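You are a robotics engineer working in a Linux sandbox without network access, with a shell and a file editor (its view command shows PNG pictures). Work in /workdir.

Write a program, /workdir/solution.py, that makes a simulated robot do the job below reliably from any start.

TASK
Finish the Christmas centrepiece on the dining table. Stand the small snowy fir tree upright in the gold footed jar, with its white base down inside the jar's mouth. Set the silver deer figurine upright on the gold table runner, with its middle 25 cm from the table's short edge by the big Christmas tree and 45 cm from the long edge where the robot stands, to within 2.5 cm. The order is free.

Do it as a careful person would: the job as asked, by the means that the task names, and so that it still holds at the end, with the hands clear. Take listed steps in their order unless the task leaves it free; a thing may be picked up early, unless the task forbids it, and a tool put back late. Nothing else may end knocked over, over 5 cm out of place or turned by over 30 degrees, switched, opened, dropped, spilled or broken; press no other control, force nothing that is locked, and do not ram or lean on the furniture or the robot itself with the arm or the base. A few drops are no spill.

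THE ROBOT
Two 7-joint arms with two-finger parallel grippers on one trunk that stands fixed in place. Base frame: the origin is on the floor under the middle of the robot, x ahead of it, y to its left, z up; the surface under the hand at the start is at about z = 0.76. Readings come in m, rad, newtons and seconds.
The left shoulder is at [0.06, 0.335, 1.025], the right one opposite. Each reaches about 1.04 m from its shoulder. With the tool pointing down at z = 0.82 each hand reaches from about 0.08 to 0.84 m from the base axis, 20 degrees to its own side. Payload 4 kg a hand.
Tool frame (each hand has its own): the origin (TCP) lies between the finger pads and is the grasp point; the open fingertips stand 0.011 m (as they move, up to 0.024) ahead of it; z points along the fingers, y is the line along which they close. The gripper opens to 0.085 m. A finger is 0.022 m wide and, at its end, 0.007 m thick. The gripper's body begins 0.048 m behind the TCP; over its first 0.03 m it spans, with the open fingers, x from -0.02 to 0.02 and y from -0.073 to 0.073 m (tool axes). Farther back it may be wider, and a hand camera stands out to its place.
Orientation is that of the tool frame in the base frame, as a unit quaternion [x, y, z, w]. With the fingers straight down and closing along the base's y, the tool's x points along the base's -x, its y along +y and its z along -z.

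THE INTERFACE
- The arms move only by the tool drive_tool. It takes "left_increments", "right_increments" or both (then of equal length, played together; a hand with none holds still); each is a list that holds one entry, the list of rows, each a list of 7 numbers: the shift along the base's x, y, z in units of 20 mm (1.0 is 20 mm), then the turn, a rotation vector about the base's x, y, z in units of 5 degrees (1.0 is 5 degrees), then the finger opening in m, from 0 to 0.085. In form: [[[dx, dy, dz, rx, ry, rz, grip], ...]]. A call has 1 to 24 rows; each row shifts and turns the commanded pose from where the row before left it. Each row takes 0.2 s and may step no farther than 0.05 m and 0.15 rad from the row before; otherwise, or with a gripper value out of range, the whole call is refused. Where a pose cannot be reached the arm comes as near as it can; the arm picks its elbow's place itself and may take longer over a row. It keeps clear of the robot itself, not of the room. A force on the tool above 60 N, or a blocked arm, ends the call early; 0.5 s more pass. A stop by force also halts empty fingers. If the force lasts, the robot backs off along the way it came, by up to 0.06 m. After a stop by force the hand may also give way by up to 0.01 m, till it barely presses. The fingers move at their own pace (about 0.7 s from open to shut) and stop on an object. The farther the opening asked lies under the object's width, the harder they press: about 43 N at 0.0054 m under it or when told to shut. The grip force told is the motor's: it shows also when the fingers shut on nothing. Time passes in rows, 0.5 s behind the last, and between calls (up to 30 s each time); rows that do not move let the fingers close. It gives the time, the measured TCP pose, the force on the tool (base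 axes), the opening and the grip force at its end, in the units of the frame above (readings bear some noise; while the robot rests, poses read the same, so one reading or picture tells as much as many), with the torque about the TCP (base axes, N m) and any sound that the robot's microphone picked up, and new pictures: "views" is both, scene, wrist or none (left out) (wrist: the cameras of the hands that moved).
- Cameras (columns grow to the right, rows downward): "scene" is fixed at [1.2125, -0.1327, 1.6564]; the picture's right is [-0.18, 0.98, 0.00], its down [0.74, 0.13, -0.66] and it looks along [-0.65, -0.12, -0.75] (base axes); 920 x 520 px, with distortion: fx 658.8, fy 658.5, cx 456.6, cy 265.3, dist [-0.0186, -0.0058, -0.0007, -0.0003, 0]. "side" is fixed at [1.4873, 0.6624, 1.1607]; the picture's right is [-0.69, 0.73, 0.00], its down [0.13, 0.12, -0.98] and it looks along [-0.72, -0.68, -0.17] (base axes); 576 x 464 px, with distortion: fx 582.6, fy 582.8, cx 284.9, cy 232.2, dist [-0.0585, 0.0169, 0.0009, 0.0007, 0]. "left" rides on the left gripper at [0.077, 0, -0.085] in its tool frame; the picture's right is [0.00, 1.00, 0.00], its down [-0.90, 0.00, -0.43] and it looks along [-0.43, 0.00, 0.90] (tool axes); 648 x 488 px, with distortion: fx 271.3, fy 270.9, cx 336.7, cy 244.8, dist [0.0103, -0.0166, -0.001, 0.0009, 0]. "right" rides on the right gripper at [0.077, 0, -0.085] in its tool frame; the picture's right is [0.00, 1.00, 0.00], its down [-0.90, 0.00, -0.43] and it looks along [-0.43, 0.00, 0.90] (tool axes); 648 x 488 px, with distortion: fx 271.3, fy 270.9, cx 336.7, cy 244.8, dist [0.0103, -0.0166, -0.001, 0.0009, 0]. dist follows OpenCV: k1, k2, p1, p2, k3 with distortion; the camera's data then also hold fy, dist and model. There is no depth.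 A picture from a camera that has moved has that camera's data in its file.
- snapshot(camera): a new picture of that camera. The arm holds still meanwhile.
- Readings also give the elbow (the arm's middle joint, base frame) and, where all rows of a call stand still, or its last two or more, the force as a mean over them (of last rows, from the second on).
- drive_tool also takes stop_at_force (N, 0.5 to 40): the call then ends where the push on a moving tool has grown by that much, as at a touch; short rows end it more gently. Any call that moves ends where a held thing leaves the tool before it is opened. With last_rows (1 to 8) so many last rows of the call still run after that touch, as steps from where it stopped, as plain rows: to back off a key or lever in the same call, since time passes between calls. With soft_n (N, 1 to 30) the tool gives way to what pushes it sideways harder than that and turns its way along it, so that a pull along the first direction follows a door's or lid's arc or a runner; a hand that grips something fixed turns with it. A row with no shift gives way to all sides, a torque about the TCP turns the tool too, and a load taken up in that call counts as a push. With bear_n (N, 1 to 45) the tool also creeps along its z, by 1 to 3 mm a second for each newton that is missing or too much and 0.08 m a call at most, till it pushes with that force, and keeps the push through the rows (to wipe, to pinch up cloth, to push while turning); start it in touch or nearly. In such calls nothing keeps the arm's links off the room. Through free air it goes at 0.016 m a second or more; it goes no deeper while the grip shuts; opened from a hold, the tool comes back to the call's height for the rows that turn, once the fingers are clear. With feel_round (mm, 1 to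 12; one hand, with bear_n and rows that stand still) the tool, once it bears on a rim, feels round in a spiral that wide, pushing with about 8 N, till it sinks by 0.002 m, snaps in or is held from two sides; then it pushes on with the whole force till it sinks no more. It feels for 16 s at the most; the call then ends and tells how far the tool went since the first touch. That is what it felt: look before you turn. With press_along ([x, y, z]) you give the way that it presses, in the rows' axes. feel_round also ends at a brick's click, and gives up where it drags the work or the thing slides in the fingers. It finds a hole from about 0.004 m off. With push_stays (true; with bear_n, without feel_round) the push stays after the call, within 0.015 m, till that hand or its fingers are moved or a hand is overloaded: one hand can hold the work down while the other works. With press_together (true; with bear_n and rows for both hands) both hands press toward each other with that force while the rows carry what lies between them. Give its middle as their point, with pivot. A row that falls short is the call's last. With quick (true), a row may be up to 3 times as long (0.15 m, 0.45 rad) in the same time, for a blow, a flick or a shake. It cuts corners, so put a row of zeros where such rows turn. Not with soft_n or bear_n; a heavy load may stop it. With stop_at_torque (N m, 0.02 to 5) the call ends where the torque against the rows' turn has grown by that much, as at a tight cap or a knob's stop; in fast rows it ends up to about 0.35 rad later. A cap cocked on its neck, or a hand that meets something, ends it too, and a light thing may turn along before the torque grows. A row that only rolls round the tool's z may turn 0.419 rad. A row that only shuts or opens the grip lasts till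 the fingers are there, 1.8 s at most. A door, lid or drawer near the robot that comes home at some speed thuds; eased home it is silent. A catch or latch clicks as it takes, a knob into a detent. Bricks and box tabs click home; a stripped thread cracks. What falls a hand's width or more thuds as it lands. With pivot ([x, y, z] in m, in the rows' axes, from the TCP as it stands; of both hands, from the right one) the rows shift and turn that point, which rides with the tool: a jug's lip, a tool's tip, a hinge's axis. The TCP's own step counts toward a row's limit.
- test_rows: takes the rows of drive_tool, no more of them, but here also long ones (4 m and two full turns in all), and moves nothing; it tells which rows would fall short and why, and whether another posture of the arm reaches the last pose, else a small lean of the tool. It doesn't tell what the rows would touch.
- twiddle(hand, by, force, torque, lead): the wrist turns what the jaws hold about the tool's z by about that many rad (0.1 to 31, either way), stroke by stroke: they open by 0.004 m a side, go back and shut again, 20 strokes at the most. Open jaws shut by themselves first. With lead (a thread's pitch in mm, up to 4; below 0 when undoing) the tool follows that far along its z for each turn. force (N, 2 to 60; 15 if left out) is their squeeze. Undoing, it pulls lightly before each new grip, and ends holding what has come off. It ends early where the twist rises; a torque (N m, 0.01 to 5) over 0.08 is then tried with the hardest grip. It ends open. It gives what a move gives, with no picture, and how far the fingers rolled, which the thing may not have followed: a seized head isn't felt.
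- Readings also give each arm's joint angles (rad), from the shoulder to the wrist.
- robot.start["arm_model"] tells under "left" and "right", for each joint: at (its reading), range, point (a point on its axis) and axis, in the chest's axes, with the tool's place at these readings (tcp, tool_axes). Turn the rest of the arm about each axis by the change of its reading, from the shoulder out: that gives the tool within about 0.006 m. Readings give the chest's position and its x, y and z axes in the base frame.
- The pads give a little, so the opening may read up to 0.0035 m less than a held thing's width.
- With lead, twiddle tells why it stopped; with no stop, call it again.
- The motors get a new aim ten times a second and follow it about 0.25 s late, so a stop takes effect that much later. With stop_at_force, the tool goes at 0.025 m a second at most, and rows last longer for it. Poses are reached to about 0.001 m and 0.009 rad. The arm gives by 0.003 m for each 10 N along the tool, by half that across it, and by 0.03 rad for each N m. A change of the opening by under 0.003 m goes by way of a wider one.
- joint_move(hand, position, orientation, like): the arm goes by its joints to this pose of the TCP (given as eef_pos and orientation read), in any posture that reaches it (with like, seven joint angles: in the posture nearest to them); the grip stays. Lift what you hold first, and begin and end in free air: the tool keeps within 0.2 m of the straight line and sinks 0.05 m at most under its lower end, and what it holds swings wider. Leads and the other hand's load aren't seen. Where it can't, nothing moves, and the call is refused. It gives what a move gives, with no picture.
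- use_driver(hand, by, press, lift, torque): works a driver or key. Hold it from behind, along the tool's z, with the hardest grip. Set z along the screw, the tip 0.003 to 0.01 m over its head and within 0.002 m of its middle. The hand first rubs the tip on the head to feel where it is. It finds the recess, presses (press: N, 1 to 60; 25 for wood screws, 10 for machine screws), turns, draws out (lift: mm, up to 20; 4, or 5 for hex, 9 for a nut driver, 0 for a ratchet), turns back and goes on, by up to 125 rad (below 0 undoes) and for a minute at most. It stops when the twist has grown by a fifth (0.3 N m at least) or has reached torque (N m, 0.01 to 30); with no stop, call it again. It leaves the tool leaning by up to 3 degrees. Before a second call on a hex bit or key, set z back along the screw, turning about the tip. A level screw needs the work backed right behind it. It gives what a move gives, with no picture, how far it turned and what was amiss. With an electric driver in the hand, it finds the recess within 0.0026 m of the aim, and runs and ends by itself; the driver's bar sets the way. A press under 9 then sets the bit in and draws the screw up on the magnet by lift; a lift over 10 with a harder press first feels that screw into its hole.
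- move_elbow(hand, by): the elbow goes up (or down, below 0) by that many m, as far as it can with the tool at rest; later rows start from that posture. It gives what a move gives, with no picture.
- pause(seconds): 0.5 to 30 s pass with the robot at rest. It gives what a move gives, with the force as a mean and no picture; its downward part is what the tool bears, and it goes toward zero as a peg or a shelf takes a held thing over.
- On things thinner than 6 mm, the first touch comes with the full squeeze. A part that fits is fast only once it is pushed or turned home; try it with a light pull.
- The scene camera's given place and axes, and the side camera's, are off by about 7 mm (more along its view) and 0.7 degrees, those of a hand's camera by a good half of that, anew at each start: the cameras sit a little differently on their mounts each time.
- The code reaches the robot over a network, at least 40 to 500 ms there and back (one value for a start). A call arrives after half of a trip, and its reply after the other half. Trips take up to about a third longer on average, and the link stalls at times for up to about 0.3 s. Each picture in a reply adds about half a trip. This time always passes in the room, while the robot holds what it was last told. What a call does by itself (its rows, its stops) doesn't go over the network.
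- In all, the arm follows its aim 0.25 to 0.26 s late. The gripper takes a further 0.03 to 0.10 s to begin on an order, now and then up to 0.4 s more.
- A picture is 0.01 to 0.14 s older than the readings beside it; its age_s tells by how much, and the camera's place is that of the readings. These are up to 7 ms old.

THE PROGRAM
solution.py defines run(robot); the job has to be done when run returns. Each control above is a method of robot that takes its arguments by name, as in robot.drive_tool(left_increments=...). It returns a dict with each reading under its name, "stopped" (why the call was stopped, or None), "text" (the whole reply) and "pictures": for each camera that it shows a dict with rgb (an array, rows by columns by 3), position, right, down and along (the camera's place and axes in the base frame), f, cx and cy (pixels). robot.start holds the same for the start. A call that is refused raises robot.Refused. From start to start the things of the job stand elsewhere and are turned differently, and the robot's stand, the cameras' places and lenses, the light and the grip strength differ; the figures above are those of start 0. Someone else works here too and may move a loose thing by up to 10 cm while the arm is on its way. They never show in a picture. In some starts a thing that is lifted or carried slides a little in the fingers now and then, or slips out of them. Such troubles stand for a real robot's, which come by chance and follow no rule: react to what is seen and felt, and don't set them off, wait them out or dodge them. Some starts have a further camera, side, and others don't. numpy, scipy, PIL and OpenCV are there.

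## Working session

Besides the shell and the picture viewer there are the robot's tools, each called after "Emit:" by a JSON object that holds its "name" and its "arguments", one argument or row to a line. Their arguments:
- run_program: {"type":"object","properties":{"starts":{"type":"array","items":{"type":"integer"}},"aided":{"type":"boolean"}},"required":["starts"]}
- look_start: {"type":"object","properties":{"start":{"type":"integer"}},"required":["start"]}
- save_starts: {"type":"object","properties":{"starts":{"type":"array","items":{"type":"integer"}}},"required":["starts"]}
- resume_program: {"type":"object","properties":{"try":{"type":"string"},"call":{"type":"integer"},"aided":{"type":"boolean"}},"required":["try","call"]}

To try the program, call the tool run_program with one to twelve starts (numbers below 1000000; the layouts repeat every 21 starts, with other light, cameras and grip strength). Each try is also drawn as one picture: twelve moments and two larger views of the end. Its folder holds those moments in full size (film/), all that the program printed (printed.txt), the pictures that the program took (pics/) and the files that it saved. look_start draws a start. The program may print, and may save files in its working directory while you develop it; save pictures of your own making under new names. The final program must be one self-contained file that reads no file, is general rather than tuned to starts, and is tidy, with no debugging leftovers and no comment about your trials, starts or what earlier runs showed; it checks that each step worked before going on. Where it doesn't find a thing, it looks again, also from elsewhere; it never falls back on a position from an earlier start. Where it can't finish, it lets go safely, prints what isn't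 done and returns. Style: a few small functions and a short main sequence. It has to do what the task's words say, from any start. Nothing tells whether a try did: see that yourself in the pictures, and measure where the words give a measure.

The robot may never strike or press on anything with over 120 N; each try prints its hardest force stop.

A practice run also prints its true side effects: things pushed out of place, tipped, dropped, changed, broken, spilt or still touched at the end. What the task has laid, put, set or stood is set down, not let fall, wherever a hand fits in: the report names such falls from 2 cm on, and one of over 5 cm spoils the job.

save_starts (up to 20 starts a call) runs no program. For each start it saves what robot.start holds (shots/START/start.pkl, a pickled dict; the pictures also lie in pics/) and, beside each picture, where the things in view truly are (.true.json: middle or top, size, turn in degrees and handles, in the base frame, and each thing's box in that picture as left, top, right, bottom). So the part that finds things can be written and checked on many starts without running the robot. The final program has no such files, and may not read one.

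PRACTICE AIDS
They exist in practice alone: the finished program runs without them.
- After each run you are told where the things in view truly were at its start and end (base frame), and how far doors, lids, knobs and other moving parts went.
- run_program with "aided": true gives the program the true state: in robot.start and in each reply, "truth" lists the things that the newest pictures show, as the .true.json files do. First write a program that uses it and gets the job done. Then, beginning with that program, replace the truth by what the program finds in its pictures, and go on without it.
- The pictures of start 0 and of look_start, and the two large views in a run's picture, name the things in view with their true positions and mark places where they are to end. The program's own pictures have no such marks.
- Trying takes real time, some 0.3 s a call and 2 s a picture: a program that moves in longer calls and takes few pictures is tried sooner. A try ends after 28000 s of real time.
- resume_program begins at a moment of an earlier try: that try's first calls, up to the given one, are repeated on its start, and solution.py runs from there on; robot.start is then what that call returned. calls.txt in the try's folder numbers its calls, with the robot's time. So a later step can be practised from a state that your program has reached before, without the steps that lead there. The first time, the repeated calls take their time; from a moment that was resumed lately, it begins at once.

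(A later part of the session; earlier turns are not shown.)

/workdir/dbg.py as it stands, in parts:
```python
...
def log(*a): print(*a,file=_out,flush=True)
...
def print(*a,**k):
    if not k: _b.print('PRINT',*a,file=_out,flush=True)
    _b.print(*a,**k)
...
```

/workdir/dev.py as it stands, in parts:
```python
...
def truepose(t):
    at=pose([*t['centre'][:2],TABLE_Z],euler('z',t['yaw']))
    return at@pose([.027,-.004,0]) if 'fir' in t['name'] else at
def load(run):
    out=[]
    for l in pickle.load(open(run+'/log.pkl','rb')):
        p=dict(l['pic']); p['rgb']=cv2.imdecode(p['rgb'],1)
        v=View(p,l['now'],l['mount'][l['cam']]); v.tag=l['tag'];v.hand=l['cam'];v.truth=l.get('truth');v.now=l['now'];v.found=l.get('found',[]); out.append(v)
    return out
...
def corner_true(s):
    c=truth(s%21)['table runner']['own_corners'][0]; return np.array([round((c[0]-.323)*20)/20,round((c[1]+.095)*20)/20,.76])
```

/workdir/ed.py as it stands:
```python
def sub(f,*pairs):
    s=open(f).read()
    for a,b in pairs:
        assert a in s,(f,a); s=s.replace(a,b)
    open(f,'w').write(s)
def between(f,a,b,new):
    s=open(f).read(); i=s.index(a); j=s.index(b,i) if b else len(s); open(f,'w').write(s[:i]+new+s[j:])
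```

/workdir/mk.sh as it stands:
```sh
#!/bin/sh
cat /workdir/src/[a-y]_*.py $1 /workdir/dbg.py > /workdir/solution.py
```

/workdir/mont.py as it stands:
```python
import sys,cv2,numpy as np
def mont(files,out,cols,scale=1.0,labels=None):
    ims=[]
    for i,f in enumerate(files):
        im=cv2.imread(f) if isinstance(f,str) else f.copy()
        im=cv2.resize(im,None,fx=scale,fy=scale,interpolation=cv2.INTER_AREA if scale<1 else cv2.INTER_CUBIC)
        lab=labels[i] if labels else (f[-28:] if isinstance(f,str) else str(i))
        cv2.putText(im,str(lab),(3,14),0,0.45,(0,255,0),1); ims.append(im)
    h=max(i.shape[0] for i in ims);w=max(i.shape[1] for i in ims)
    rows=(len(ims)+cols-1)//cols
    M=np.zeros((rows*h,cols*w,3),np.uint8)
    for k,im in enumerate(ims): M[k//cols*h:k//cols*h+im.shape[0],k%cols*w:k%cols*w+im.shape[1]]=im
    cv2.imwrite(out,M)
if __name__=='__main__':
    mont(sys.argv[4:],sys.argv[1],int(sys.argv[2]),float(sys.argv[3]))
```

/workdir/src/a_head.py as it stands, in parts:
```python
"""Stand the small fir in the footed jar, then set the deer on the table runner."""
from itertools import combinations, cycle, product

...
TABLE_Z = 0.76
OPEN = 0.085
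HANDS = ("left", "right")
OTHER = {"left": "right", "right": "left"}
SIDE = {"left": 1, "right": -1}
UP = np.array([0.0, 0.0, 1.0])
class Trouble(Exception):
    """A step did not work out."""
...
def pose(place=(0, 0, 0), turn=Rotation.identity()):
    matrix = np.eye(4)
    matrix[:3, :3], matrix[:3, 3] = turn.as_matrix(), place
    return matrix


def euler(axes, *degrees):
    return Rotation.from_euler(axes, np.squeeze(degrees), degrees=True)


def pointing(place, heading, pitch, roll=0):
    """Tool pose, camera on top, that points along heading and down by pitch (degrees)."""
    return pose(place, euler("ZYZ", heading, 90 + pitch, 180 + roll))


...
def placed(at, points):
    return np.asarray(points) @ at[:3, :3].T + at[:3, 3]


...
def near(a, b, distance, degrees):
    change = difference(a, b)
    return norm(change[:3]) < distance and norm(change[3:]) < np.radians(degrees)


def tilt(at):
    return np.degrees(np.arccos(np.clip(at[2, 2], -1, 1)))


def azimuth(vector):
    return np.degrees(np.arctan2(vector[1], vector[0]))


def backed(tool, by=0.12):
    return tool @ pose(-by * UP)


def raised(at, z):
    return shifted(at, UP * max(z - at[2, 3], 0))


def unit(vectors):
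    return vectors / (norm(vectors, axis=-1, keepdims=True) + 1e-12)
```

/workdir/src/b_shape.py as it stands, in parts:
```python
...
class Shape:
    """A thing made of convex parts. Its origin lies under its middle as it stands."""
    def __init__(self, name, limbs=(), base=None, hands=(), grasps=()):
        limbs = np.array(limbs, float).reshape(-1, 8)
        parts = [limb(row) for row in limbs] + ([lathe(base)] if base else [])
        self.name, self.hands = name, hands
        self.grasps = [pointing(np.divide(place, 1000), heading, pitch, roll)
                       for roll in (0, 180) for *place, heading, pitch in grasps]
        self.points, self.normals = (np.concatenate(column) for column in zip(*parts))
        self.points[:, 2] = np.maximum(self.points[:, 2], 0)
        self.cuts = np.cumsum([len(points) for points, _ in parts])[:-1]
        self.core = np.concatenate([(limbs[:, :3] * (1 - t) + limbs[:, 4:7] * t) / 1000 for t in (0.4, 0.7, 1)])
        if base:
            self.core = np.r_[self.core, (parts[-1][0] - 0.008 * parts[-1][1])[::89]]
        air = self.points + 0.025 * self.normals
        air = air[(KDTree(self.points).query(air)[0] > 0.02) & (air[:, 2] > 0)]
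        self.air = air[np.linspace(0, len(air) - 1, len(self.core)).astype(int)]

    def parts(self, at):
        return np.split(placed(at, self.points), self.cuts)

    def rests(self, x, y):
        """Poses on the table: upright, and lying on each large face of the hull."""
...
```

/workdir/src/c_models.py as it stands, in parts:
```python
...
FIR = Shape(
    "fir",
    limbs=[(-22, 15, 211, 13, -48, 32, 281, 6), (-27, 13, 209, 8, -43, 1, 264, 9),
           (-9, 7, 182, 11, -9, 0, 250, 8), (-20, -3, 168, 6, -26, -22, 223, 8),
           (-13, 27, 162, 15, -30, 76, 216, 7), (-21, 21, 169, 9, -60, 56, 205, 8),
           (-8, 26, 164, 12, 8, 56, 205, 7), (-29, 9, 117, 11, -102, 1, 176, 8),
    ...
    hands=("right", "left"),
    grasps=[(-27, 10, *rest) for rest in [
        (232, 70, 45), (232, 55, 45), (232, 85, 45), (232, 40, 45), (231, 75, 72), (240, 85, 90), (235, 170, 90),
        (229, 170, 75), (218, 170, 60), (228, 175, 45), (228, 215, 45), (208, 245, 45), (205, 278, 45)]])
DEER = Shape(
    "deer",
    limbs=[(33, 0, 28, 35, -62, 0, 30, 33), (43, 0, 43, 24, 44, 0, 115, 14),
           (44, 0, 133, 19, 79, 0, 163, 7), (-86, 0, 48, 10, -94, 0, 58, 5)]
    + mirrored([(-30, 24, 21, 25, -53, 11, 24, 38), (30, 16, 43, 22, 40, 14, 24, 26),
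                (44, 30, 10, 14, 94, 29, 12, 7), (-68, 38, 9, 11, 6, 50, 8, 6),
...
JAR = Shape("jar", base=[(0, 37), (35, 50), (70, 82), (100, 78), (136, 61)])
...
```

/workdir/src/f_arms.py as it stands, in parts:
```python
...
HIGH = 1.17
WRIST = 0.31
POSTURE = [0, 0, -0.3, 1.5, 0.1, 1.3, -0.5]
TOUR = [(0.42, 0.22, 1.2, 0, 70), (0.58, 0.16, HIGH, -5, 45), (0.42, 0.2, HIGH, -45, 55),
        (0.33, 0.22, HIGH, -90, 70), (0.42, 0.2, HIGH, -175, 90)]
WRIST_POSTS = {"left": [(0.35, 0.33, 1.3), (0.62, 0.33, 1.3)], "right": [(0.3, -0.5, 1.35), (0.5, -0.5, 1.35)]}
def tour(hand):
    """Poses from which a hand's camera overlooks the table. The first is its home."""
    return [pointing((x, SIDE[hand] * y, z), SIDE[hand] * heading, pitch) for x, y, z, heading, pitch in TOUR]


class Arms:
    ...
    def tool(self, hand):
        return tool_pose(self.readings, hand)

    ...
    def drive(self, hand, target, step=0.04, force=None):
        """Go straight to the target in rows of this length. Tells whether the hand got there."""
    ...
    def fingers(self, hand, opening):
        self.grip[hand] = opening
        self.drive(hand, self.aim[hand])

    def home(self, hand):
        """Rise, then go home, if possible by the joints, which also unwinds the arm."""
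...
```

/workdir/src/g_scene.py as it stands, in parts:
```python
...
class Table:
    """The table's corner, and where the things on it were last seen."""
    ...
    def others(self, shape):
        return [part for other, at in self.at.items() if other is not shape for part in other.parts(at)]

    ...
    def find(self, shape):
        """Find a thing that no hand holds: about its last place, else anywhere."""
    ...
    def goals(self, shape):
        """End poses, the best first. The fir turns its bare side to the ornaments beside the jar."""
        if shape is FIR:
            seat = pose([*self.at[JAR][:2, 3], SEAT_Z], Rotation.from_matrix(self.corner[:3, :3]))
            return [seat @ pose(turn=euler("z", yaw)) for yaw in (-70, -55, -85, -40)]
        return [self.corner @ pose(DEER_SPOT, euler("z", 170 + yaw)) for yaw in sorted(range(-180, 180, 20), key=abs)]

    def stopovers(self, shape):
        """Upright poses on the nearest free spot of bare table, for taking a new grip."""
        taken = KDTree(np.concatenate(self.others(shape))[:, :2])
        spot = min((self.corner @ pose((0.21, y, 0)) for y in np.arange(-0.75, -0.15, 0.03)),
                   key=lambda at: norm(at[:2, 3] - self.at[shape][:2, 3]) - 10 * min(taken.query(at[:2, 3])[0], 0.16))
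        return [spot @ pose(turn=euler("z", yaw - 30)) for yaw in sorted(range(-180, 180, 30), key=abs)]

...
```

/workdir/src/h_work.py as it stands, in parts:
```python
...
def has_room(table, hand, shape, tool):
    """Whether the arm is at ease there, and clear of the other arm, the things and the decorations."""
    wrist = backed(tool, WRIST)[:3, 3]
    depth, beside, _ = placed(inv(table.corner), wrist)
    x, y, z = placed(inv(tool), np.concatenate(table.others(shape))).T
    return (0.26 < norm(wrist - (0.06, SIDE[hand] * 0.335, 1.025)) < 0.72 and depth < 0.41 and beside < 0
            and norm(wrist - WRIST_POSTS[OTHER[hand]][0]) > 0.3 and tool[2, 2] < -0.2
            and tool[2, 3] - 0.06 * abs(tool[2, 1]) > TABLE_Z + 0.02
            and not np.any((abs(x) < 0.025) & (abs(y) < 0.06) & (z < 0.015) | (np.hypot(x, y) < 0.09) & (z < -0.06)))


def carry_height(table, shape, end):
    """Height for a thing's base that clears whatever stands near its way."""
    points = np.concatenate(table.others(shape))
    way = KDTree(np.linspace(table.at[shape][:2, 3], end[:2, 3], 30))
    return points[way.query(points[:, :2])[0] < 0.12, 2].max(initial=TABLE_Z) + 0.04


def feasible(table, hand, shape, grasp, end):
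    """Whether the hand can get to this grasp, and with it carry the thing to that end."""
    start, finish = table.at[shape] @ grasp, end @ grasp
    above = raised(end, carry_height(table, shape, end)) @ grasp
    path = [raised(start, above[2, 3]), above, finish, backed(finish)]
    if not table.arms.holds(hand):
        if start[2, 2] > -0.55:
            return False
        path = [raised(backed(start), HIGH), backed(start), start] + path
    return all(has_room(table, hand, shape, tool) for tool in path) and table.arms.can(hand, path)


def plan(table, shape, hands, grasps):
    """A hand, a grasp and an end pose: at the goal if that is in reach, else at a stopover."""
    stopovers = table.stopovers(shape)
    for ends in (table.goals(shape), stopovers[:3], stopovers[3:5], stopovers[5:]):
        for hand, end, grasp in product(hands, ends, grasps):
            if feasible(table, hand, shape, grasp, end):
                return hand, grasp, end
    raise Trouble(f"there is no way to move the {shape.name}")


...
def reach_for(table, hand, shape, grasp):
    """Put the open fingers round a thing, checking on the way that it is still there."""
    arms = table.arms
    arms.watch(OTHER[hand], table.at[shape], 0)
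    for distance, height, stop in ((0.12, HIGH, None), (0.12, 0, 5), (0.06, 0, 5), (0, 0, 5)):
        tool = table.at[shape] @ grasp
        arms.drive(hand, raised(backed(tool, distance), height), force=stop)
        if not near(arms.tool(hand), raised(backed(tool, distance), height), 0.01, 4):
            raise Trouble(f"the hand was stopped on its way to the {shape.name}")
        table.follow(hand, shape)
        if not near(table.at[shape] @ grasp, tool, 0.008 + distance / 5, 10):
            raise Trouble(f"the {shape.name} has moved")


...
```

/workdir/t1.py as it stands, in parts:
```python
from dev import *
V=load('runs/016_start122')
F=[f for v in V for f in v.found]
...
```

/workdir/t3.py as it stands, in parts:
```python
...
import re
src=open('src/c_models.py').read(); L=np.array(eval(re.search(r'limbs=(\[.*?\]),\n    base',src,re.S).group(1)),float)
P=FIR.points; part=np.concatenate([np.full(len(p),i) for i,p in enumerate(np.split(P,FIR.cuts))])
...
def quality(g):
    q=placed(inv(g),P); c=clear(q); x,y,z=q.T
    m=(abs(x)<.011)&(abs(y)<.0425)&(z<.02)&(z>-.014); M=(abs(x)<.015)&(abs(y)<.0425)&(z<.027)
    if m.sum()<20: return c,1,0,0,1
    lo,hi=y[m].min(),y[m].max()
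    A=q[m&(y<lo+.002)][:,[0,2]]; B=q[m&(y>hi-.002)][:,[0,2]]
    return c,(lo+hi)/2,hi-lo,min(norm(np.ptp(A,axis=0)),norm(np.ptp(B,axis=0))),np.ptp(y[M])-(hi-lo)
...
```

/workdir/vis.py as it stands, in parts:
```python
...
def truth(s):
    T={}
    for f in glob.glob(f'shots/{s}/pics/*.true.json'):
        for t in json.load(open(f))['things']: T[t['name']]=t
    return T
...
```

```bash
cd /workdir; cat > t4.py <<'E'
from dev import *
rng=np.random.default_rng(1)
class A:
    def holds(s,h): return False
    def can(s,h,p): return True
R=[r for r in FIR.rests(0,0)[::30] if tilt(r)<95]
W=np.array([3 if tilt(r)<80 else .6 for r in R]); W/=W.sum()
LID=Shape('lid',base=[(0,60),(40,50),(110,10)]); BALL=Shape('b',base=[(0,10),(38,38),(76,10)])
def scene():
  while True:
    s=rng.integers(21); T=truth(s); c=corner_true(s)
    f=[truepose(t) for n,t in T.items() if 'fir' in n][0]; d=[truepose(t) for n,t in T.items() if 'deer' in n][0]
    a=rng.uniform(0,6.28); xy=f[:2,3]+rng.uniform(.02,.12)*np.array([np.cos(a),np.sin(a)])
    if xy[0]<c[0]+.06: continue
    r=R[rng.choice(len(R),p=W)]; yaw=euler('z',azimuth(f[:,0])+rng.uniform(-60,60))
    t=Table(A()); t.corner=pose(c); t.at={JAR:pose(c+[.49,-.548,0]),DEER:d}
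    obs=KDTree(np.concatenate(t.others(FIR)+LID.parts(pose(c+[.42,-.657,0]))+BALL.parts(pose(c+[.366,-.797,0]))))
    rv=Rotation.from_matrix(r[:3,:3]).as_rotvec()
    for k in np.linspace(0,1,15):
        turn=yaw*Rotation.from_rotvec(rv*k); at=pose([*xy,TABLE_Z-turn.apply(FIR.points)[:,2].min()],turn)
        if obs.query(placed(at,FIR.points[::5]),distance_upper_bound=.01)[0].min()<.005: break
    if tilt(at)<25: continue
    P=placed(at,FIR.points)
    if P[P[:,2]<TABLE_Z+.004,0].min()<c[0]: continue
    t.at[FIR]=at; o=[np.concatenate(t.others(FIR))[::4]]; t.others=lambda s,o=o:o; t.k=k
    t.orn=np.concatenate(LID.parts(pose(c+[.42,-.657,0]))+BALL.parts(pose(c+[.366,-.797,0])))
    return t
def ok(t,g,stops):
    st=t.at[FIR]@g
    if st[2,2]>-.55: return False
    for h in HANDS:
        if all(has_room(t,h,FIR,x) for x in (st,backed(st),raised(backed(st),HIGH))):
            if any(feasible(t,h,FIR,g,e) for e in stops): return True
    return False
if __name__=='__main__':
    C=pickle.load(open('cands.pkl','rb')); S=[scene() for _ in range(250)]
    G=[[pointing(np.array(c[1:4])/1000,c[4],c[5],c[6]+r) for r in (0,180)] for c in C]
    bad=[];M=[]
    for t in S:
        stops=t.stopovers(FIR)
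        if not any(ok(t,g,stops) for g in FIR.grasps):
            bad.append(t); M.append([any(ok(t,g,stops) for g in gg[:1]) for gg in G])
            at=t.at[FIR]; print((at[:2,3]-t.corner[:2,3]).round(2).tolist(),'dir',round(azimuth(at[:,2])),'tilt',round(tilt(at)),'side',round(azimuth(-at[2,:3])),sum(M[-1]))
    M=np.array(M); print(len(bad)); left=np.ones(len(M),bool)
    for _ in range(6):
        j=(M[left].sum(0)+np.array(C)[:,7]/100).argmax(); print(np.round(C[j]).astype(int),M[left,j].sum()); left&=~M[:,j]
E
time python t4.py
```

```text
[0.07, -0.65] dir -42 tilt 72 side -105 44
[0.22, -0.47] dir -20 tilt 69 side 15 2
[0.13, -0.49] dir -14 tilt 68 side 84 7
[0.24, -0.53] dir 18 tilt 39 side 84 73
[0.11, -0.6] dir -22 tilt 68 side 84 5
[0.08, -0.54] dir 22 tilt 92 side -37 0
[0.13, -0.53] dir 17 tilt 61 side 136 17
[0.22, -0.64] dir 44 tilt 68 side 84 33
[0.18, -0.51] dir -12 tilt 62 side -156 27
[0.2, -0.6] dir -20 tilt 48 side 84 8
[0.18, -0.46] dir 11 tilt 61 side 136 9
[0.15, -0.57] dir -22 tilt 72 side -156 19
[0.2, -0.63] dir 133 tilt 88 side 15 28
[0.21, -0.62] dir -62 tilt 63 side 84 12
[0.23, -0.47] dir 5 tilt 48 side 136 10
[0.12, -0.57] dir 26 tilt 72 side -105 12
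[0.17, -0.54] dir 8 tilt 68 side 84 15
[0.14, -0.5] dir -36 tilt 68 side 84 9
[0.18, -0.53] dir -60 tilt 68 side 84 9
[0.22, -0.54] dir 123 tilt 62 side -156 12
[0.13, -0.62] dir -14 tilt 72 side -105 13
[0.15, -0.67] dir 2 tilt 62 side -105 28
[0.18, -0.59] dir 119 tilt 72 side -156 21
[0.28, -0.47] dir 34 tilt 68 side 84 18
[0.14, -0.52] dir 87 tilt 88 side 15 47
[0.12, -0.51] dir 25 tilt 72 side -105 5
[0.24, -0.56] dir -61 tilt 53 side 84 10
[0.19, -0.6] dir 18 tilt 56 side 136 8
[0.1, -0.6] dir -15 tilt 61 side 136 5
[0.19, -0.6] dir -1 tilt 48 side 84 16
[0.08, -0.52] dir -44 tilt 68 side 84 10
[0.19, -0.66] dir -8 tilt 46 side -105 42
[0.16, -0.63] dir 81 tilt 61 side 136 6
[0.13, -0.56] dir 11 tilt 61 side 136 15
[0.08, -0.52] dir -23 tilt 72 side -156 25
[0.12, -0.64] dir 34 tilt 68 side 84 37
[0.16, -0.6] dir -29 tilt 72 side -105 14
[0.18, -0.53] dir -22 tilt 58 side 84 6
[0.18, -0.62] dir 32 tilt 72 side -105 9
[0.13, -0.52] dir -109 tilt 88 side 15 21
[0.19, -0.59] dir 32 tilt 68 side 84 19
[0.25, -0.46] dir -37 tilt 39 side 84 10
[0.17, -0.53] dir -6 tilt 81 side 15 0
[0.22, -0.46] dir 71 tilt 88 side 15 11
[0.25, -0.49] dir 128 tilt 72 side -105 40
[0.19, -0.54] dir -35 tilt 57 side -156 29
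[0.14, -0.56] dir 32 tilt 72 side -105 12
[0.17, -0.58] dir 33 tilt 72 side -105 12
[0.18, -0.45] dir 81 tilt 88 side 15 21
[0.2, -0.57] dir 25 tilt 65 side -37 15
[0.16, -0.53] dir 111 tilt 67 side -105 50
[0.22, -0.58] dir -110 tilt 92 side -37 23
[0.24, -0.54] dir -148 tilt 92 side -37 25
[0.21, -0.43] dir -149 tilt 92 side -37 30
[0.09, -0.56] dir -121 tilt 88 side 15 16
[0.08, -0.55] dir 35 tilt 88 side 15 5
[0.17, -0.51] dir -19 tilt 72 side -105 6
[0.1, -0.57] dir -27 tilt 72 side -156 19
[0.12, -0.63] dir -7 tilt 61 side 136 5
[0.07, -0.57] dir 12 tilt 92 side -37 3
[0.16, -0.6] dir 16 tilt 85 side -37 3
[0.18, -0.59] dir -7 tilt 53 side 84 26
[0.1, -0.68] dir 17 tilt 72 side -156 5
[0.28, -0.52] dir 54 tilt 68 side 84 37
[0.25, -0.54] dir -47 tilt 48 side 84 19
[0.21, -0.48] dir 109 tilt 75 side 15 73
[0.21, -0.47] dir 11 tilt 61 side 136 9
[0.21, -0.64] dir 84 tilt 61 side 136 5
[0.14, -0.56] dir -58 tilt 68 side 84 12
[0.1, -0.64] dir -39 tilt 68 side 84 10
[0.26, -0.49] dir -20 tilt 50 side 15 54
[0.26, -0.58] dir 38 tilt 68 side 84 36
[0.14, -0.47] dir -133 tilt 88 side 15 12
[0.17, -0.55] dir 11 tilt 62 side -156 12
[0.16, -0.55] dir -37 tilt 68 side 84 6
[0.16, -0.62] dir -26 tilt 68 side 84 3
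[0.21, -0.56] dir -12 tilt 72 side -37 9
[0.27, -0.54] dir 119 tilt 68 side 84 91
[0.19, -0.59] dir 28 tilt 61 side 136 15
[0.17, -0.52] dir 1 tilt 68 side 84 3
[0.19, -0.6] dir -24 tilt 79 side -37 9
[0.14, -0.55] dir -54 tilt 68 side 84 18
[0.17, -0.6] dir 2 tilt 57 side -156 23
[0.16, -0.58] dir -37 tilt 72 side -156 25
[0.26, -0.47] dir -130 tilt 92 side -37 30
[0.18, -0.52] dir 146 tilt 51 side -105 51
[0.11, -0.63] dir -31 tilt 72 side -105 44
[0.12, -0.62] dir -11 tilt 72 side -105 13
[0.29, -0.48] dir 43 tilt 61 side 136 13
[0.22, -0.56] dir -60 tilt 63 side 84 5
[0.21, -0.58] dir 50 tilt 72 side -156 3
[0.25, -0.55] dir 45 tilt 68 side 84 35
[0.18, -0.51] dir -12 tilt 72 side -105 6
[0.07, -0.61] dir -39 tilt 72 side -105 44
[0.17, -0.62] dir -58 tilt 72 side -105 37
[0.26, -0.53] dir -130 tilt 92 side -37 29
[0.26, -0.46] dir 144 tilt 72 side -156 27
[0.13, -0.66] dir 79 tilt 72 side -156 1
[0.13, -0.49] dir -41 tilt 68 side 84 9
[0.17, -0.48] dir -77 tilt 92 side -37 25
[0.22, -0.61] dir -27 tilt 48 side 84 7
[0.21, -0.55] dir 73 tilt 92 side -37 10
[0.24, -0.54] dir -50 tilt 48 side 84 20
[0.11, -0.51] dir -25 tilt 72 side -156 19
[0.15, -0.63] dir -44 tilt 68 side 84 9
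[0.14, -0.65] dir 12 tilt 61 side 136 6
[0.11, -0.52] dir -29 tilt 72 side -156 25
[0.15, -0.57] dir -14 tilt 68 side 84 5
[0.27, -0.48] dir -136 tilt 92 side -37 29
109
[ 15 -63 -76 174  90  15 -60  13  16  20] 42
[  12   26   89  161 -120   15   30   27   14   19] 28
[ 15 -63 -76 174 -15  15  60  17  16  19] 18
[ 15 -63 -76 174  30  15  30  22  17  18] 7
[ 12  28  98 166 -90  15 -15  13  13  22] 5
[  14  -15  -84  175 -180   15  -45   13   24   22] 3
real	0m45.280s
user	0m44.669s
sys	0m0.207s
```

```bash
cd /workdir; python - <<'E'
from ed import *
sub('src/h_work.py',('''    depth, beside, _ = placed(inv(table.corner), wrist)
    x, y, z = placed(inv(tool), np.concatenate(table.others(shape))).T
    return (0.26 < norm(wrist - (0.06, SIDE[hand] * 0.335, 1.025)) < 0.72 and depth < 0.41 and beside < 0
            and norm(wrist - WRIST_POSTS[OTHER[hand]][0]) > 0.3 and tool[2, 2] < -0.2
            and tool[2, 3] - 0.06 * abs(tool[2, 1]) > TABLE_Z + 0.02
            and not np.any((abs(x) < 0.025) & (abs(y) < 0.06) & (z < 0.015) | (np.hypot(x, y) < 0.09) & (z < -0.06)))
''','''    depth, beside, above = placed(inv(table.corner), wrist)
    x, y, z = placed(inv(tool), np.concatenate(table.others(shape))).T
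    at_ease = 0.26 < norm(wrist - SHOULDER[hand]) < 0.72 and norm(wrist - WRIST_POSTS[OTHER[hand]][0]) > 0.3
    off_decorations = beside < 0 and (depth < 0.41 or beside > -0.63 and above > 0.33)
    off_table = tool[2, 2] < -0.2 and tool[2, 3] - 0.06 * abs(tool[2, 1]) > TABLE_Z + 0.02
    in_the_way = (abs(x) < 0.025) & (abs(y) < 0.06) & (z < 0.015) | (np.hypot(x, y) < 0.09) & (z < -0.06)
    return at_ease and off_decorations and off_table and not in_the_way.any()
'''))
sub('src/f_arms.py',("WRIST = 0.31\n",'WRIST = 0.31\nSHOULDER = {"left": (0.06, 0.335, 1.025), "right": (0.06, -0.335, 1.025)}\n'))
E
cat > t5.py <<'E'
from t3 import *
out=pickle.load(open('cands.pkl','rb')); out=[o for o in out if o[0]>=0]
for hd,p in product(range(-180,180,15),(15,30,45)):
    best=None
    for z,off in product(range(205,265,5),range(-16,17,4)):
        place=np.round([-27-np.sin(np.radians(hd))*off-(z-230)*.25,10+np.cos(np.radians(hd))*off,z])
        c,mid,w,ln,extra=quality(pointing(place/1000,hd,p))
        sc=min(c,.012)+ln-2*extra-abs(mid)
        if c>.005 and abs(mid)<.003 and extra<.004 and ln>.008 and (best is None or sc>best[0]): best=(sc,(-1,*place,hd,p,0,c*1000,w*1000,ln*1000))
    if best: out.append(best[1]); print(np.round(best[1][1:]).astype(int).tolist(),end=' ')
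pickle.dump(out,open('cands.pkl','wb'))
E
python t5.py; sed -i 's/^            at=t.at\[FIR\]; print.*//; s/np.array(C)\[:,7\]\/100/np.array(C)[:,7]\/10/; s/range(6):/range(9):/' t4.py; python t4.py
```

```text
[-34, 14, 260, -180, 15, 0, 14, 44, 15] [-34, 14, 260, -180, 30, 0, 16, 44, 14] [-34, 14, 260, -180, 45, 0, 15, 44, 13] [-25, 2, 230, -165, 15, 0, 8, 62, 11] [-25, 2, 230, -165, 30, 0, 10, 62, 13] [-36, 14, 260, -165, 45, 0, 13, 43, 14] [-30, 7, 250, -150, 15, 0, 11, 55, 12] [-24, 3, 235, -150, 30, 0, 8, 62, 10] [-26, 7, 235, -150, 45, 0, 5, 63, 9] [-32, 10, 250, -135, 15, 0, 11, 58, 11] [-33, 10, 255, -135, 30, 0, 8, 60, 8] [-27, 9, 245, -105, 15, 0, 6, 52, 8] [-22, 9, 225, -105, 30, 0, 5, 47, 10] [-29, 10, 255, -90, 15, 0, 10, 51, 11] [-26, 10, 260, -90, 30, 0, 7, 51, 14] [-26, 10, 260, -90, 45, 0, 7, 51, 12] [-29, 11, 255, -75, 15, 0, 11, 50, 10] [-31, 11, 260, -75, 30, 0, 10, 50, 13] [-31, 11, 260, -75, 45, 0, 10, 50, 13] [-33, 10, 255, -60, 15, 0, 10, 46, 10] [-33, 10, 255, -60, 30, 0, 6, 46, 12] [-34, 10, 260, -60, 45, 0, 9, 45, 9] [-36, 7, 255, -45, 15, 0, 10, 40, 12] [-37, 7, 260, -45, 30, 0, 9, 38, 14] [-37, 7, 260, -45, 45, 0, 9, 37, 15] [-34, 10, 260, -30, 15, 0, 14, 41, 14] [-34, 10, 260, -30, 30, 0, 12, 41, 14] [-34, 10, 260, -30, 45, 0, 11, 41, 14] [-34, 10, 260, -15, 15, 0, 12, 43, 16] [-34, 10, 260, -15, 30, 0, 11, 43, 16] [-34, 10, 260, -15, 45, 0, 11, 43, 16] [-34, 14, 260, 0, 15, 0, 14, 44, 16] [-34, 14, 260, 0, 30, 0, 12, 44, 15] [-34, 14, 255, 15, 15, 0, 12, 51, 13] [-34, 14, 255, 15, 30, 0, 10, 52, 11] [-34, 10, 260, 30, 15, 0, 12, 58, 11] [-32, 10, 250, 30, 30, 0, 8, 56, 14] [-36, 13, 260, 30, 45, 0, 11, 60, 9] [-28, 7, 245, 45, 15, 0, 12, 55, 11] [-29, 7, 250, 45, 30, 0, 11, 57, 14] [-32, 10, 250, 45, 45, 0, 8, 57, 15] [-25, 8, 235, 60, 15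, 0, 14, 51, 11] [-26, 8, 240, 60, 30, 0, 15, 52, 10] [-27, 8, 245, 60, 45, 0, 11, 54, 11] [-26, 9, 240, 75, 15, 0, 14, 50, 27] [-26, 9, 240, 75, 30, 0, 13, 49, 27] [-24, 8, 250, 75, 45, 0, 12, 51, 26] [-25, 10, 255, 90, 15, 0, 15, 51, 13] [-25, 10, 255, 90, 30, 0, 14, 51, 11] [-25, 10, 255, 90, 45, 0, 14, 51, 11] [-28, 11, 250, 105, 15, 0, 16, 49, 10] [-26, 10, 225, 105, 30, 0, 12, 43, 10] [-28, 11, 250, 105, 45, 0, 14, 49, 10] [-30, 10, 240, 120, 15, 0, 15, 42, 9] [-28, 10, 235, 120, 30, 0, 14, 42, 9] [-34, 10, 260, 135, 15, 0, 17, 40, 12] [-33, 10, 255, 135, 30, 0, 19, 41, 12] [-33, 10, 255, 135, 45, 0, 20, 42, 12] [-34, 10, 260, 150, 15, 0, 17, 42, 12] [-34, 10, 260, 150, 30, 0, 21, 42, 13] [-34, 10, 260, 150, 45, 0, 21, 42, 14] [-34, 10, 260, 165, 15, 0, 17, 43, 14] [-34, 10, 260, 165, 30, 0, 19, 43, 15] [-34, 10, 260, 165, 45, 0, 20, 43, 15] 109
[ 15 -63 -76 174  90  15 -60  13  16  20] 42
[  12   26   89  161 -120   15   30   27   14   19] 28
[ 15 -63 -76 174 -15  15  60  17  16  19] 18
[ 15 -63 -76 174  30  15  30  22  17  18] 7
[ 12  28  98 166 -90  15 -15  13  13  22] 5
[ -1 -34  10 260 150  15   0  17  42  12] 3
[ 12  28  98 166 -90  45  45  35  13  30] 1
[ 11 -47  82 118 -45  15  60  23  16  33] 2
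[  12   28   98  166 -120    0   30   36   13   22] 0
```

```bash
cd /workdir; python - <<'E'
from ed import *
sub('src/h_work.py',('''def feasible(''','''def approach(table, tool):
    """The way to a grasp: from above all the things, then along the fingers."""
    top = np.concatenate(table.others(None))[:, 2].max()
    return [raised(backed(tool), min(top + 0.08, HIGH)), backed(tool), backed(tool, 0.06), tool]


def feasible('''),
("        path = [raised(backed(start), HIGH), backed(start), start] + path\n","        path = approach(table, start) + path\n"),
('''    for distance, height, stop in ((0.12, HIGH, None), (0.12, 0, 5), (0.06, 0, 5), (0, 0, 5)):
        tool = table.at[shape] @ grasp
        arms.drive(hand, raised(backed(tool, distance), height), force=stop)
        if not near(arms.tool(hand), raised(backed(tool, distance), height), 0.01, 4):
''','''    for stage, leeway in enumerate((0.03, 0.03, 0.02, 0.008)):
        tool = table.at[shape] @ grasp
        stop = approach(table, tool)[stage]
        arms.drive(hand, stop, force=5 if stage else None)
        if not near(arms.tool(hand), stop, 0.01, 4):
'''),("tool, 0.008 + distance / 5, 10)","tool, leeway, 10)"))
sub('t4.py',("t.others=lambda s,o=o:o;","t.others=lambda s,o=o,f=[placed(at,FIR.points[::9])]:o if s is FIR else o+f;"),("for x in (st,backed(st),raised(backed(st),HIGH))","for x in approach(t,st)[::-1]"),
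("    for _ in range(9):","    top=np.array(C)[:,0]==-1; print('top covers',M[:,top].any(1).sum())\n    for _ in range(12):"),("(M[left].sum(0)+","(M[left].sum(0)*(top|(_>5))+"))
E
python t4.py
```

```text
82
top covers 77
[ -1 -28  11 250 105  15   0  16  49  10] 29
[ -1 -29  11 255 -75  15   0  11  50  10] 16
[  -1  -32   10  250 -135   15    0   11   58   11] 10
[ -1 -34  14 260   0  15   0  14  44  16] 9
[ -1 -25   8 235  60  15   0  14  51  11] 7
[ -1 -34  10 260 150  15   0  17  42  12] 2
[  12   28   98  166 -105   15    0   33   13   20] 4
[ 15 -63 -76 174  30  15  30  22  17  18] 3
[ 12  28  98 166 -90  45  45  35  13  30] 1
[  12   28   98  166 -120    0   30   36   13   22] 0
[  12   28   98  166 -120    0   30   36   13   22] 0
[  12   28   98  166 -120    0   30   36   13   22] 0
```

```bash
cd /workdir; python - <<'E'
from ed import *
import pickle,numpy as np
print([np.round(c).astype(int).tolist() for c in pickle.load(open('cands.pkl','rb')) if c[6]==0 and c[0]>0 and c[5]>0])
sub('src/c_models.py',("(205, 278, 45)]])","""(205, 278, 45),
        (240, 75, 20), (245, 105, 15), (235, 55, 15), (245, 255, 15)]]
    + [(-25, 2, 230, 195, 20), (-32, 10, 250, 225, 15), (-33, 10, 255, 140, 20), (-29, 11, 255, 285, 15),
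       (-34, 14, 257, 5, 15), (-35, 8, 257, 320, 15), (26, 92, 163, 255, 30), (28, 98, 166, 250, 10), (-63, -76, 174, 40, 20)])"""))
sub('src/h_work.py',("""    at_ease = 0.26 < norm(wrist - SHOULDER[hand]) < 0.72 and norm(wrist - WRIST_POSTS[OTHER[hand]][0]) > 0.3
""","""    at_ease = 0.26 < norm(wrist - SHOULDER[hand]) < 0.72
    off_other = norm(wrist - other) > 0.3 and tool[:3, 2] @ unit(tool[:3, 3] - other) < 0.88
"""),("    wrist = backed(tool, WRIST)[:3, 3]\n","    wrist, other = backed(tool, WRIST)[:3, 3], WRIST_POSTS[OTHER[hand]][0]\n"),
("at_ease and off_decorations","at_ease and off_other and off_decorations"),("tool[2, 2] < -0.2 and","above > 0.18 and"))
between('src/h_work.py','    stopovers = table.stopovers(shape)','    raise Trouble(f"there is no way','''    direct = product(hands, table.goals(shape), grasps)
    indirect = map(reversed, product(grasps, table.stopovers(shape), hands))
    for hand, end, grasp in chain(direct, indirect):
        if feasible(table, hand, shape, grasp, end):
            return hand, grasp, end
''')
sub('src/a_head.py',("import combinations","import chain, combinations"))
E
cat > t6.py <<'E'
from t4 import *
from t3 import quality
from collections import Counter
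for g in FIR.grasps[13:len(FIR.grasps)//2]: print(round(azimuth(g[:,2])),(np.array(quality(g))*1000).round(),end='; ')
def pl(t,sh=FIR):
    try: h,g,e=plan(t,sh,sh.hands,sh.grasps); return h[0],[x is g for x in sh.grasps].index(True),round(azimuth(e[:,0])),'J' if e[2,3]>.8 else 's'
    except Trouble: return None
print()
for s in range(21):
    T=truth(s); c=corner_true(s); t=Table(A()); t.corner=pose(c); t.at={JAR:pose(c+[.49,-.548,0])}
    for n,x in T.items():
        if 'fir' in n: t.at[FIR]=truepose(x)
        if 'deer' in n: t.at[DEER]=truepose(x)
    a=pl(t); t.at[FIR]=t.goals(FIR)[0]; print(s,*a,*pl(t,DEER),end=' | ')
V=load('runs/016_start122'); F=[f for v in V for f in v.found]
c=corner_true(122); t.corner=pose(c); t.at={JAR:pose(c+[.49,-.548,0]),FIR:F[-2][2][0],DEER:F[-1][2][0]}; t0=time.time(); print('\n122',pl(t),time.time()-t0,pl(t,DEER))
R_=[]
for _ in range(200):
    t=scene(); r=pl(t); R_.append(r and (r[1]%(len(FIR.grasps)//2),r[3])); at=t.at[FIR]
    if not r: print((at[:2,3]-t.corner[:2,3]).round(2).tolist(),'dir',round(azimuth(at[:,2])),'tilt',round(tilt(at)),'side',round(azimuth(-at[2,:3])))
print(Counter(R_))
E
time python t6.py
```

```text
[[12, 28, 98, 166, -105, 15, 0, 33, 13, 20], [12, 28, 98, 166, -105, 30, 0, 34, 13, 18], [12, 28, 98, 166, -105, 45, 0, 35, 13, 18], [12, 26, 89, 161, -105, 15, 0, 26, 14, 19], [12, 26, 89, 161, -105, 45, 0, 25, 14, 18], [12, 26, 89, 161, -105, 60, 0, 16, 14, 19], [15, -63, -76, 174, 30, 45, 0, 9, 16, 22], [15, -63, -76, 174, 30, 60, 0, 11, 16, 23]]
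75 [14.  4. 50. 27.  1.]; 105 [16. -1. 48. 10.  2.]; 55 [ 9.  3. 51. 10.  1.]; -105 [ 6. -2. 52.  9.  2.]; -165 [ 9.  0. 62. 12.  1.]; -135 [11. -2. 58. 11.  2.]; 140 [19. -2. 41. 11.  1.]; -75 [11.  0. 50. 10.  0.]; 5 [13. -1. 45. 13.  3.]; -40 [11. -1. 40. 13.  1.]; -105 [28. -2. 14. 18.  1.]; -110 [34. -2. 16. 10.  1.]; 40 [ 1. 17. 49.  8.  0.]; 
0 r 0 -70 J l 0 170 s | 1 r 0 -70 J l 0 170 s | 2 r 0 -70 J l 0 170 s | 3 r 0 -70 J l 0 170 s | 4 r 0 -70 J l 0 170 s | 5 r 0 -70 J l 0 170 s | 6 r 1 -70 J l 0 170 s | 7 r 0 -70 J l 0 170 s | 8 r 3 -55 J l 0 170 s | 9 r 0 -70 J l 0 170 s | 10 r 0 -70 J l 0 170 s | 11 r 0 -70 J l 0 170 s | 12 r 0 -70 J l 0 170 s | 13 r 0 -70 J l 0 170 s | 14 r 0 -70 J l 0 170 s | 15 r 1 -70 J l 0 170 s | 16 r 0 -70 J l 0 170 s | 17 r 0 -70 J r 0 -60 s | 18 r 0 -70 J l 0 170 s | 19 r 0 -70 J l 0 170 s | 20 r 1 -55 J l 0 170 s | 
122 None 8.041561126708984 None
[0.22, -0.54] dir 123 tilt 62 side -156
[0.16, -0.6] dir 16 tilt 85 side -37
Counter({(10, 's'): 25, (0, 'J'): 24, (14, 'J'): 21, (13, 'J'): 20, (8, 's'): 17, (11, 's'): 12, (16, 's'): 10, (9, 's'): 8, (15, 'J'): 8, (21, 'J'): 7, (25, 'J'): 6, (19, 'J'): 6, (12, 's'): 6, (20, 's'): 5, (21, 's'): 5, (17, 's'): 4, (2, 's'): 2, (13, 's'): 2, None: 2, (23, 's'): 2, (2, 'J'): 2, (1, 'J'): 1, (4, 's'): 1, (5, 's'): 1, (7, 's'): 1, (3, 'J'): 1, (14, 's'): 1})
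real	1m47.276s
user	1m46.946s
sys	0m0.384s
```

```bash
cd /workdir; python - <<'E'
from ed import *
between('src/h_work.py','def carry_height','def feasible','''def top_along(parts, start, end, margin):
    """Height of the highest point within this margin of the way from start to end."""
    points, way = np.concatenate(parts), KDTree(np.linspace(start[:2, 3], end[:2, 3], 30))
    return points[way.query(points[:, :2])[0] < margin, 2].max(initial=TABLE_Z)


def carry_height(table, shape, end):
    """Height for a thing's base that clears whatever stands near its way."""
    return top_along(table.others(shape), table.at[shape], end, 0.12) + 0.04


def approach(table, hand, tool):
    """The way from home to a grasp: over the things, then along the fingers."""
    height = min(top_along(table.others(None), tour(hand)[0], tool, 0.2) + 0.1, HIGH)
    return [raised(backed(tool), height), backed(tool), backed(tool, 0.06), tool]


''')
between('src/h_work.py','def feasible','def plan','''def feasible(table, hand, shape, grasp, end):
    """Whether the hand can get to this grasp, and with it carry the thing to that end."""
    start, finish, held = table.at[shape] @ grasp, end @ grasp, table.arms.holds(hand)
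    if not (held or start[2, 2] < -0.55) or not all(has_room(table, hand, shape, tool) for tool in (start, finish)):
        return False
    above = raised(end, carry_height(table, shape, end)) @ grasp
    path = ([] if held else approach(table, hand, start)) + [raised(start, above[2, 3]), above, finish, backed(finish)]
    return all(has_room(table, hand, shape, tool) for tool in path) and table.arms.can(hand, path)


''')
sub('src/h_work.py',("approach(table, tool)[stage]","approach(table, hand, tool)[stage]"),
("product(hands, table.goals(shape), grasps)","product(hands, table.goals(shape), grasps) if tilt(table.at[shape]) < 35 else []"),
("at the goal if that is in reach, else at a stopover","at the goal if the thing is upright and that is in reach, else at a stopover"))
sub('t4.py',("approach(t,st)[::-1]","[st]"))
E
cat > t7.py <<'E'
from t4 import *
C=[c for c in pickle.load(open('cands.pkl','rb')) if c[0]>0]
G=[[pointing(np.array(c[1:4])/1000,c[4],c[5],c[6]+r) for r in (0,180)] for c in C]
V=load('runs/016_start122'); F=[f for v in V for f in v.found]; t=Table(A())
c=corner_true(122); t.corner=pose(c); t.at={JAR:pose(c+[.49,-.548,0]),FIR:F[-2][2][0],DEER:F[-1][2][0]}
S=[t]
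while len(S)<25:
    t=scene()
    if t.k<1 and KDTree(t.others(FIR)[0]).query(placed(t.at[FIR],[-.03,.01,.24]))[0]<.045: S.append(t)
M=[]
for t in S:
    st=t.stopovers(FIR)
    if not any(ok(t,g,st) for i,g in enumerate(FIR.grasps) if i%26<23): M.append([any(ok(t,g,st) for g in gg) for gg in G])
M=np.array(M); print(M.sum(1))
print([np.round(c).astype(int).tolist() for c,m in zip(C,M[0]) if m and c[7]>14])
left=np.ones(len(M),bool)
for _ in range(4):
    j=(M[left].sum(0)+np.array(C)[:,7]/30).argmax(); print(np.round(C[j]).astype(int),M[left,j].sum()); left&=~M[:,j]
E
time python t7.py
```

```text
[35 11 17  7 50  9 24 16]
[[15, -63, -76, 174, 75, 60, 60, 23, 15, 30], [15, -63, -76, 174, 75, 60, 75, 19, 15, 30], [15, -63, -76, 174, 75, 75, 60, 20, 17, 19], [15, -63, -76, 174, 90, 30, -60, 16, 14, 31], [15, -63, -76, 174, 90, 45, -90, 22, 17, 19], [15, -63, -76, 174, 90, 45, -75, 15, 14, 31], [15, -63, -76, 174, 90, 60, 75, 20, 16, 25], [15, -63, -76, 174, 90, 75, 75, 20, 16, 23], [15, -63, -76, 174, 105, 30, -60, 15, 14, 28], [15, -63, -76, 174, 105, 45, -75, 18, 15, 27], [15, -63, -76, 174, 105, 45, -60, 14, 16, 21], [15, -63, -76, 174, 105, 60, -90, 18, 15, 27], [15, -63, -76, 174, 105, 75, -90, 16, 16, 23], [15, -63, -76, 174, 120, 60, -75, 16, 14, 28], [15, -57, -72, 167, 75, 60, 60, 16, 16, 27]]
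[  12   28   98  166 -120   60  -30   13   13   22] 4
[ 15 -63 -76 174  15  15  45  22  17  22] 2
[ 12  28  98 166 -90  15 -15  13  13  22] 2
[  12   28   98  166 -120    0   30   36   13   22] 0
real	0m19.524s
user	0m19.339s
sys	0m0.336s
```

```bash
cd /workdir; python - <<'E'
from ed import *
between('src/c_models.py','    grasps=[(-27','DEER = ','''    grasps=[  # (x, y, z, heading, pitch, roll), the firmest first: the crown, its tip, then side branches
        (-27, 10, 232, 70, 45), (-27, 10, 232, 55, 45), (-27, 10, 232, 85, 45), (-27, 10, 232, 40, 45),
        (-27, 10, 231, 75, 72), (-26, 9, 240, 75, 25), (-26, 10, 230, 105, 30), (-25, 2, 230, 195, 30),
        (-27, 10, 218, 170, 60), (-27, 10, 228, 175, 45), (-27, 10, 228, 215, 45), (-22, 9, 225, 255, 30),
        (-25, 8, 235, 55, 15), (-27, 10, 245, 105, 15), (-25, 2, 230, 195, 15), (-27, 10, 245, 255, 15),
        (-32, 10, 250, 225, 15), (-33, 10, 255, 140, 20), (-29, 11, 255, 285, 15), (-27, 10, 240, 85, 90),
        (-27, 10, 229, 170, 75), (-27, 10, 205, 278, 45), (-34, 14, 257, 5, 15), (-35, 8, 257, 320, 15),
        (-63, -76, 174, 90, 45, -75), (-63, -76, 174, 15, 15, 45), (26, 89, 161, 255, 15),
        (28, 98, 166, 240, 60, -30), (28, 98, 166, 270, 15, -15), (28, 98, 166, 270, 45, 45)])
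''')
sub('src/b_shape.py',("""        self.grasps = [pointing(np.divide(place, 1000), heading, pitch, roll)
                       for roll in (0, 180) for *place, heading, pitch in grasps]
""","""        self.grasps = [pointing(np.divide(grasp[:3], 1000), *grasp[3:]) @ pose(turn=euler("z", flip))
                       for flip in (0, 180) for grasp in grasps]
"""))
E
cat > topple.py <<'E'

_bring=bring; _once=[]
def bring(table,shape):
    if not _once:
        _once.append(1); table.find(FIR); arms=table.arms; at=table.at[FIR]
        rng=np.random.default_rng(int(arms.robot.start['pictures']['left']['rgb'].sum()))
        a=np.radians(rng.choice([-100,-60,-30,-10,10,30,50,75,100])); d=np.array([np.cos(a),np.sin(a),0]); log('TOPPLE',np.degrees(a))
        top=placed(at,[-.027,.01,.235]); h='right'; arms.fingers(h,.03)
        T=lambda p:pointing(p,np.degrees(a),90)
        arms.drive(h,T(top-.08*d+.09*UP)); arms.drive(h,T(top-.08*d)); arms.drive(h,T(top+.075*d),.01); arms.drive(h,T(top+.1*UP)); arms.fingers(h,OPEN); arms.home(h)
    if shape is FIR and len(_once)<2:
        _once.append(1); return _bring(table,shape)
E
sed -i 's/^for g in FIR.grasps\[13.*//; s/range(200)/range(120)/' t6.py; python t6.py; ./mk.sh topple.py
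```

```text
0 r 0 -70 J l 0 170 s | 1 r 0 -70 J l 0 170 s | 2 r 0 -70 J l 0 170 s | 3 r 0 -70 J l 0 170 s | 4 r 0 -70 J l 0 170 s | 5 r 0 -70 J l 0 170 s | 6 r 1 -70 J l 0 170 s | 7 r 0 -70 J l 0 170 s | 8 r 3 -55 J l 0 170 s | 9 l 0 -90 s l 0 170 s | 10 r 0 -70 J l 0 170 s | 11 r 0 -70 J l 0 170 s | 12 r 0 -70 J l 0 170 s | 13 r 0 -70 J l 0 170 s | 14 r 0 -70 J l 0 170 s | 15 r 1 -70 J l 0 170 s | 16 r 0 -70 J l 0 170 s | 17 r 0 -70 J l 0 170 s | 18 r 0 -70 J l 0 170 s | 19 r 1 -70 J l 0 170 s | 20 r 1 -55 J l 0 170 s | 
122 ('r', 24, -30, 's') 0.25056910514831543 None
Counter({(7, 's'): 29, (0, 's'): 19, (11, 's'): 14, (6, 's'): 9, (5, 's'): 8, (2, 's'): 5, (15, 's'): 5, (22, 's'): 4, (8, 's'): 4, (12, 's'): 4, (10, 's'): 4, (1, 's'): 3, (18, 's'): 3, (25, 's'): 2, (3, 's'): 2, (17, 'J'): 1, (4, 's'): 1, (27, 's'): 1, (13, 's'): 1, (26, 's'): 1})
```

```bash
cd /workdir; sed -i 's/tool, 0.2) + 0.1, HIGH)/tool, 0.2) + 0.125, HIGH)/' src/h_work.py; python t6.py; ./mk.sh topple.py
```

```text
0 r 0 -70 J l 0 170 s | 1 r 0 -70 J l 0 170 s | 2 r 0 -70 J l 0 170 s | 3 r 0 -70 J l 0 170 s | 4 r 0 -70 J l 0 170 s | 5 r 0 -70 J l 0 170 s | 6 r 1 -70 J l 0 170 s | 7 r 0 -70 J l 0 170 s | 8 r 3 -55 J l 0 170 s | 9 l 0 -90 s l 0 170 s | 10 r 0 -70 J l 0 170 s | 11 r 0 -70 J l 0 170 s | 12 r 0 -70 J l 0 170 s | 13 r 0 -70 J l 0 170 s | 14 r 0 -70 J l 0 170 s | 15 r 1 -70 J l 0 170 s | 16 r 0 -70 J l 0 170 s | 17 r 0 -70 J l 0 170 s | 18 r 0 -70 J l 0 170 s | 19 r 1 -70 J l 0 170 s | 20 r 1 -55 J l 0 170 s | 
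122 ('r', 24, -30, 's') 0.13664698600769043 None
Counter({(7, 's'): 28, (0, 's'): 18, (11, 's'): 14, (6, 's'): 9, (5, 's'): 7, (15, 's'): 5, (10, 's'): 5, (2, 's'): 4, (1, 's'): 4, (22, 's'): 4, (8, 's'): 4, (12, 's'): 4, (3, 's'): 3, (25, 's'): 2, (13, 's'): 2, (18, 's'): 2, (17, 'J'): 1, (4, 's'): 1, (27, 's'): 1, (26, 's'): 1, (23, 's'): 1})
```

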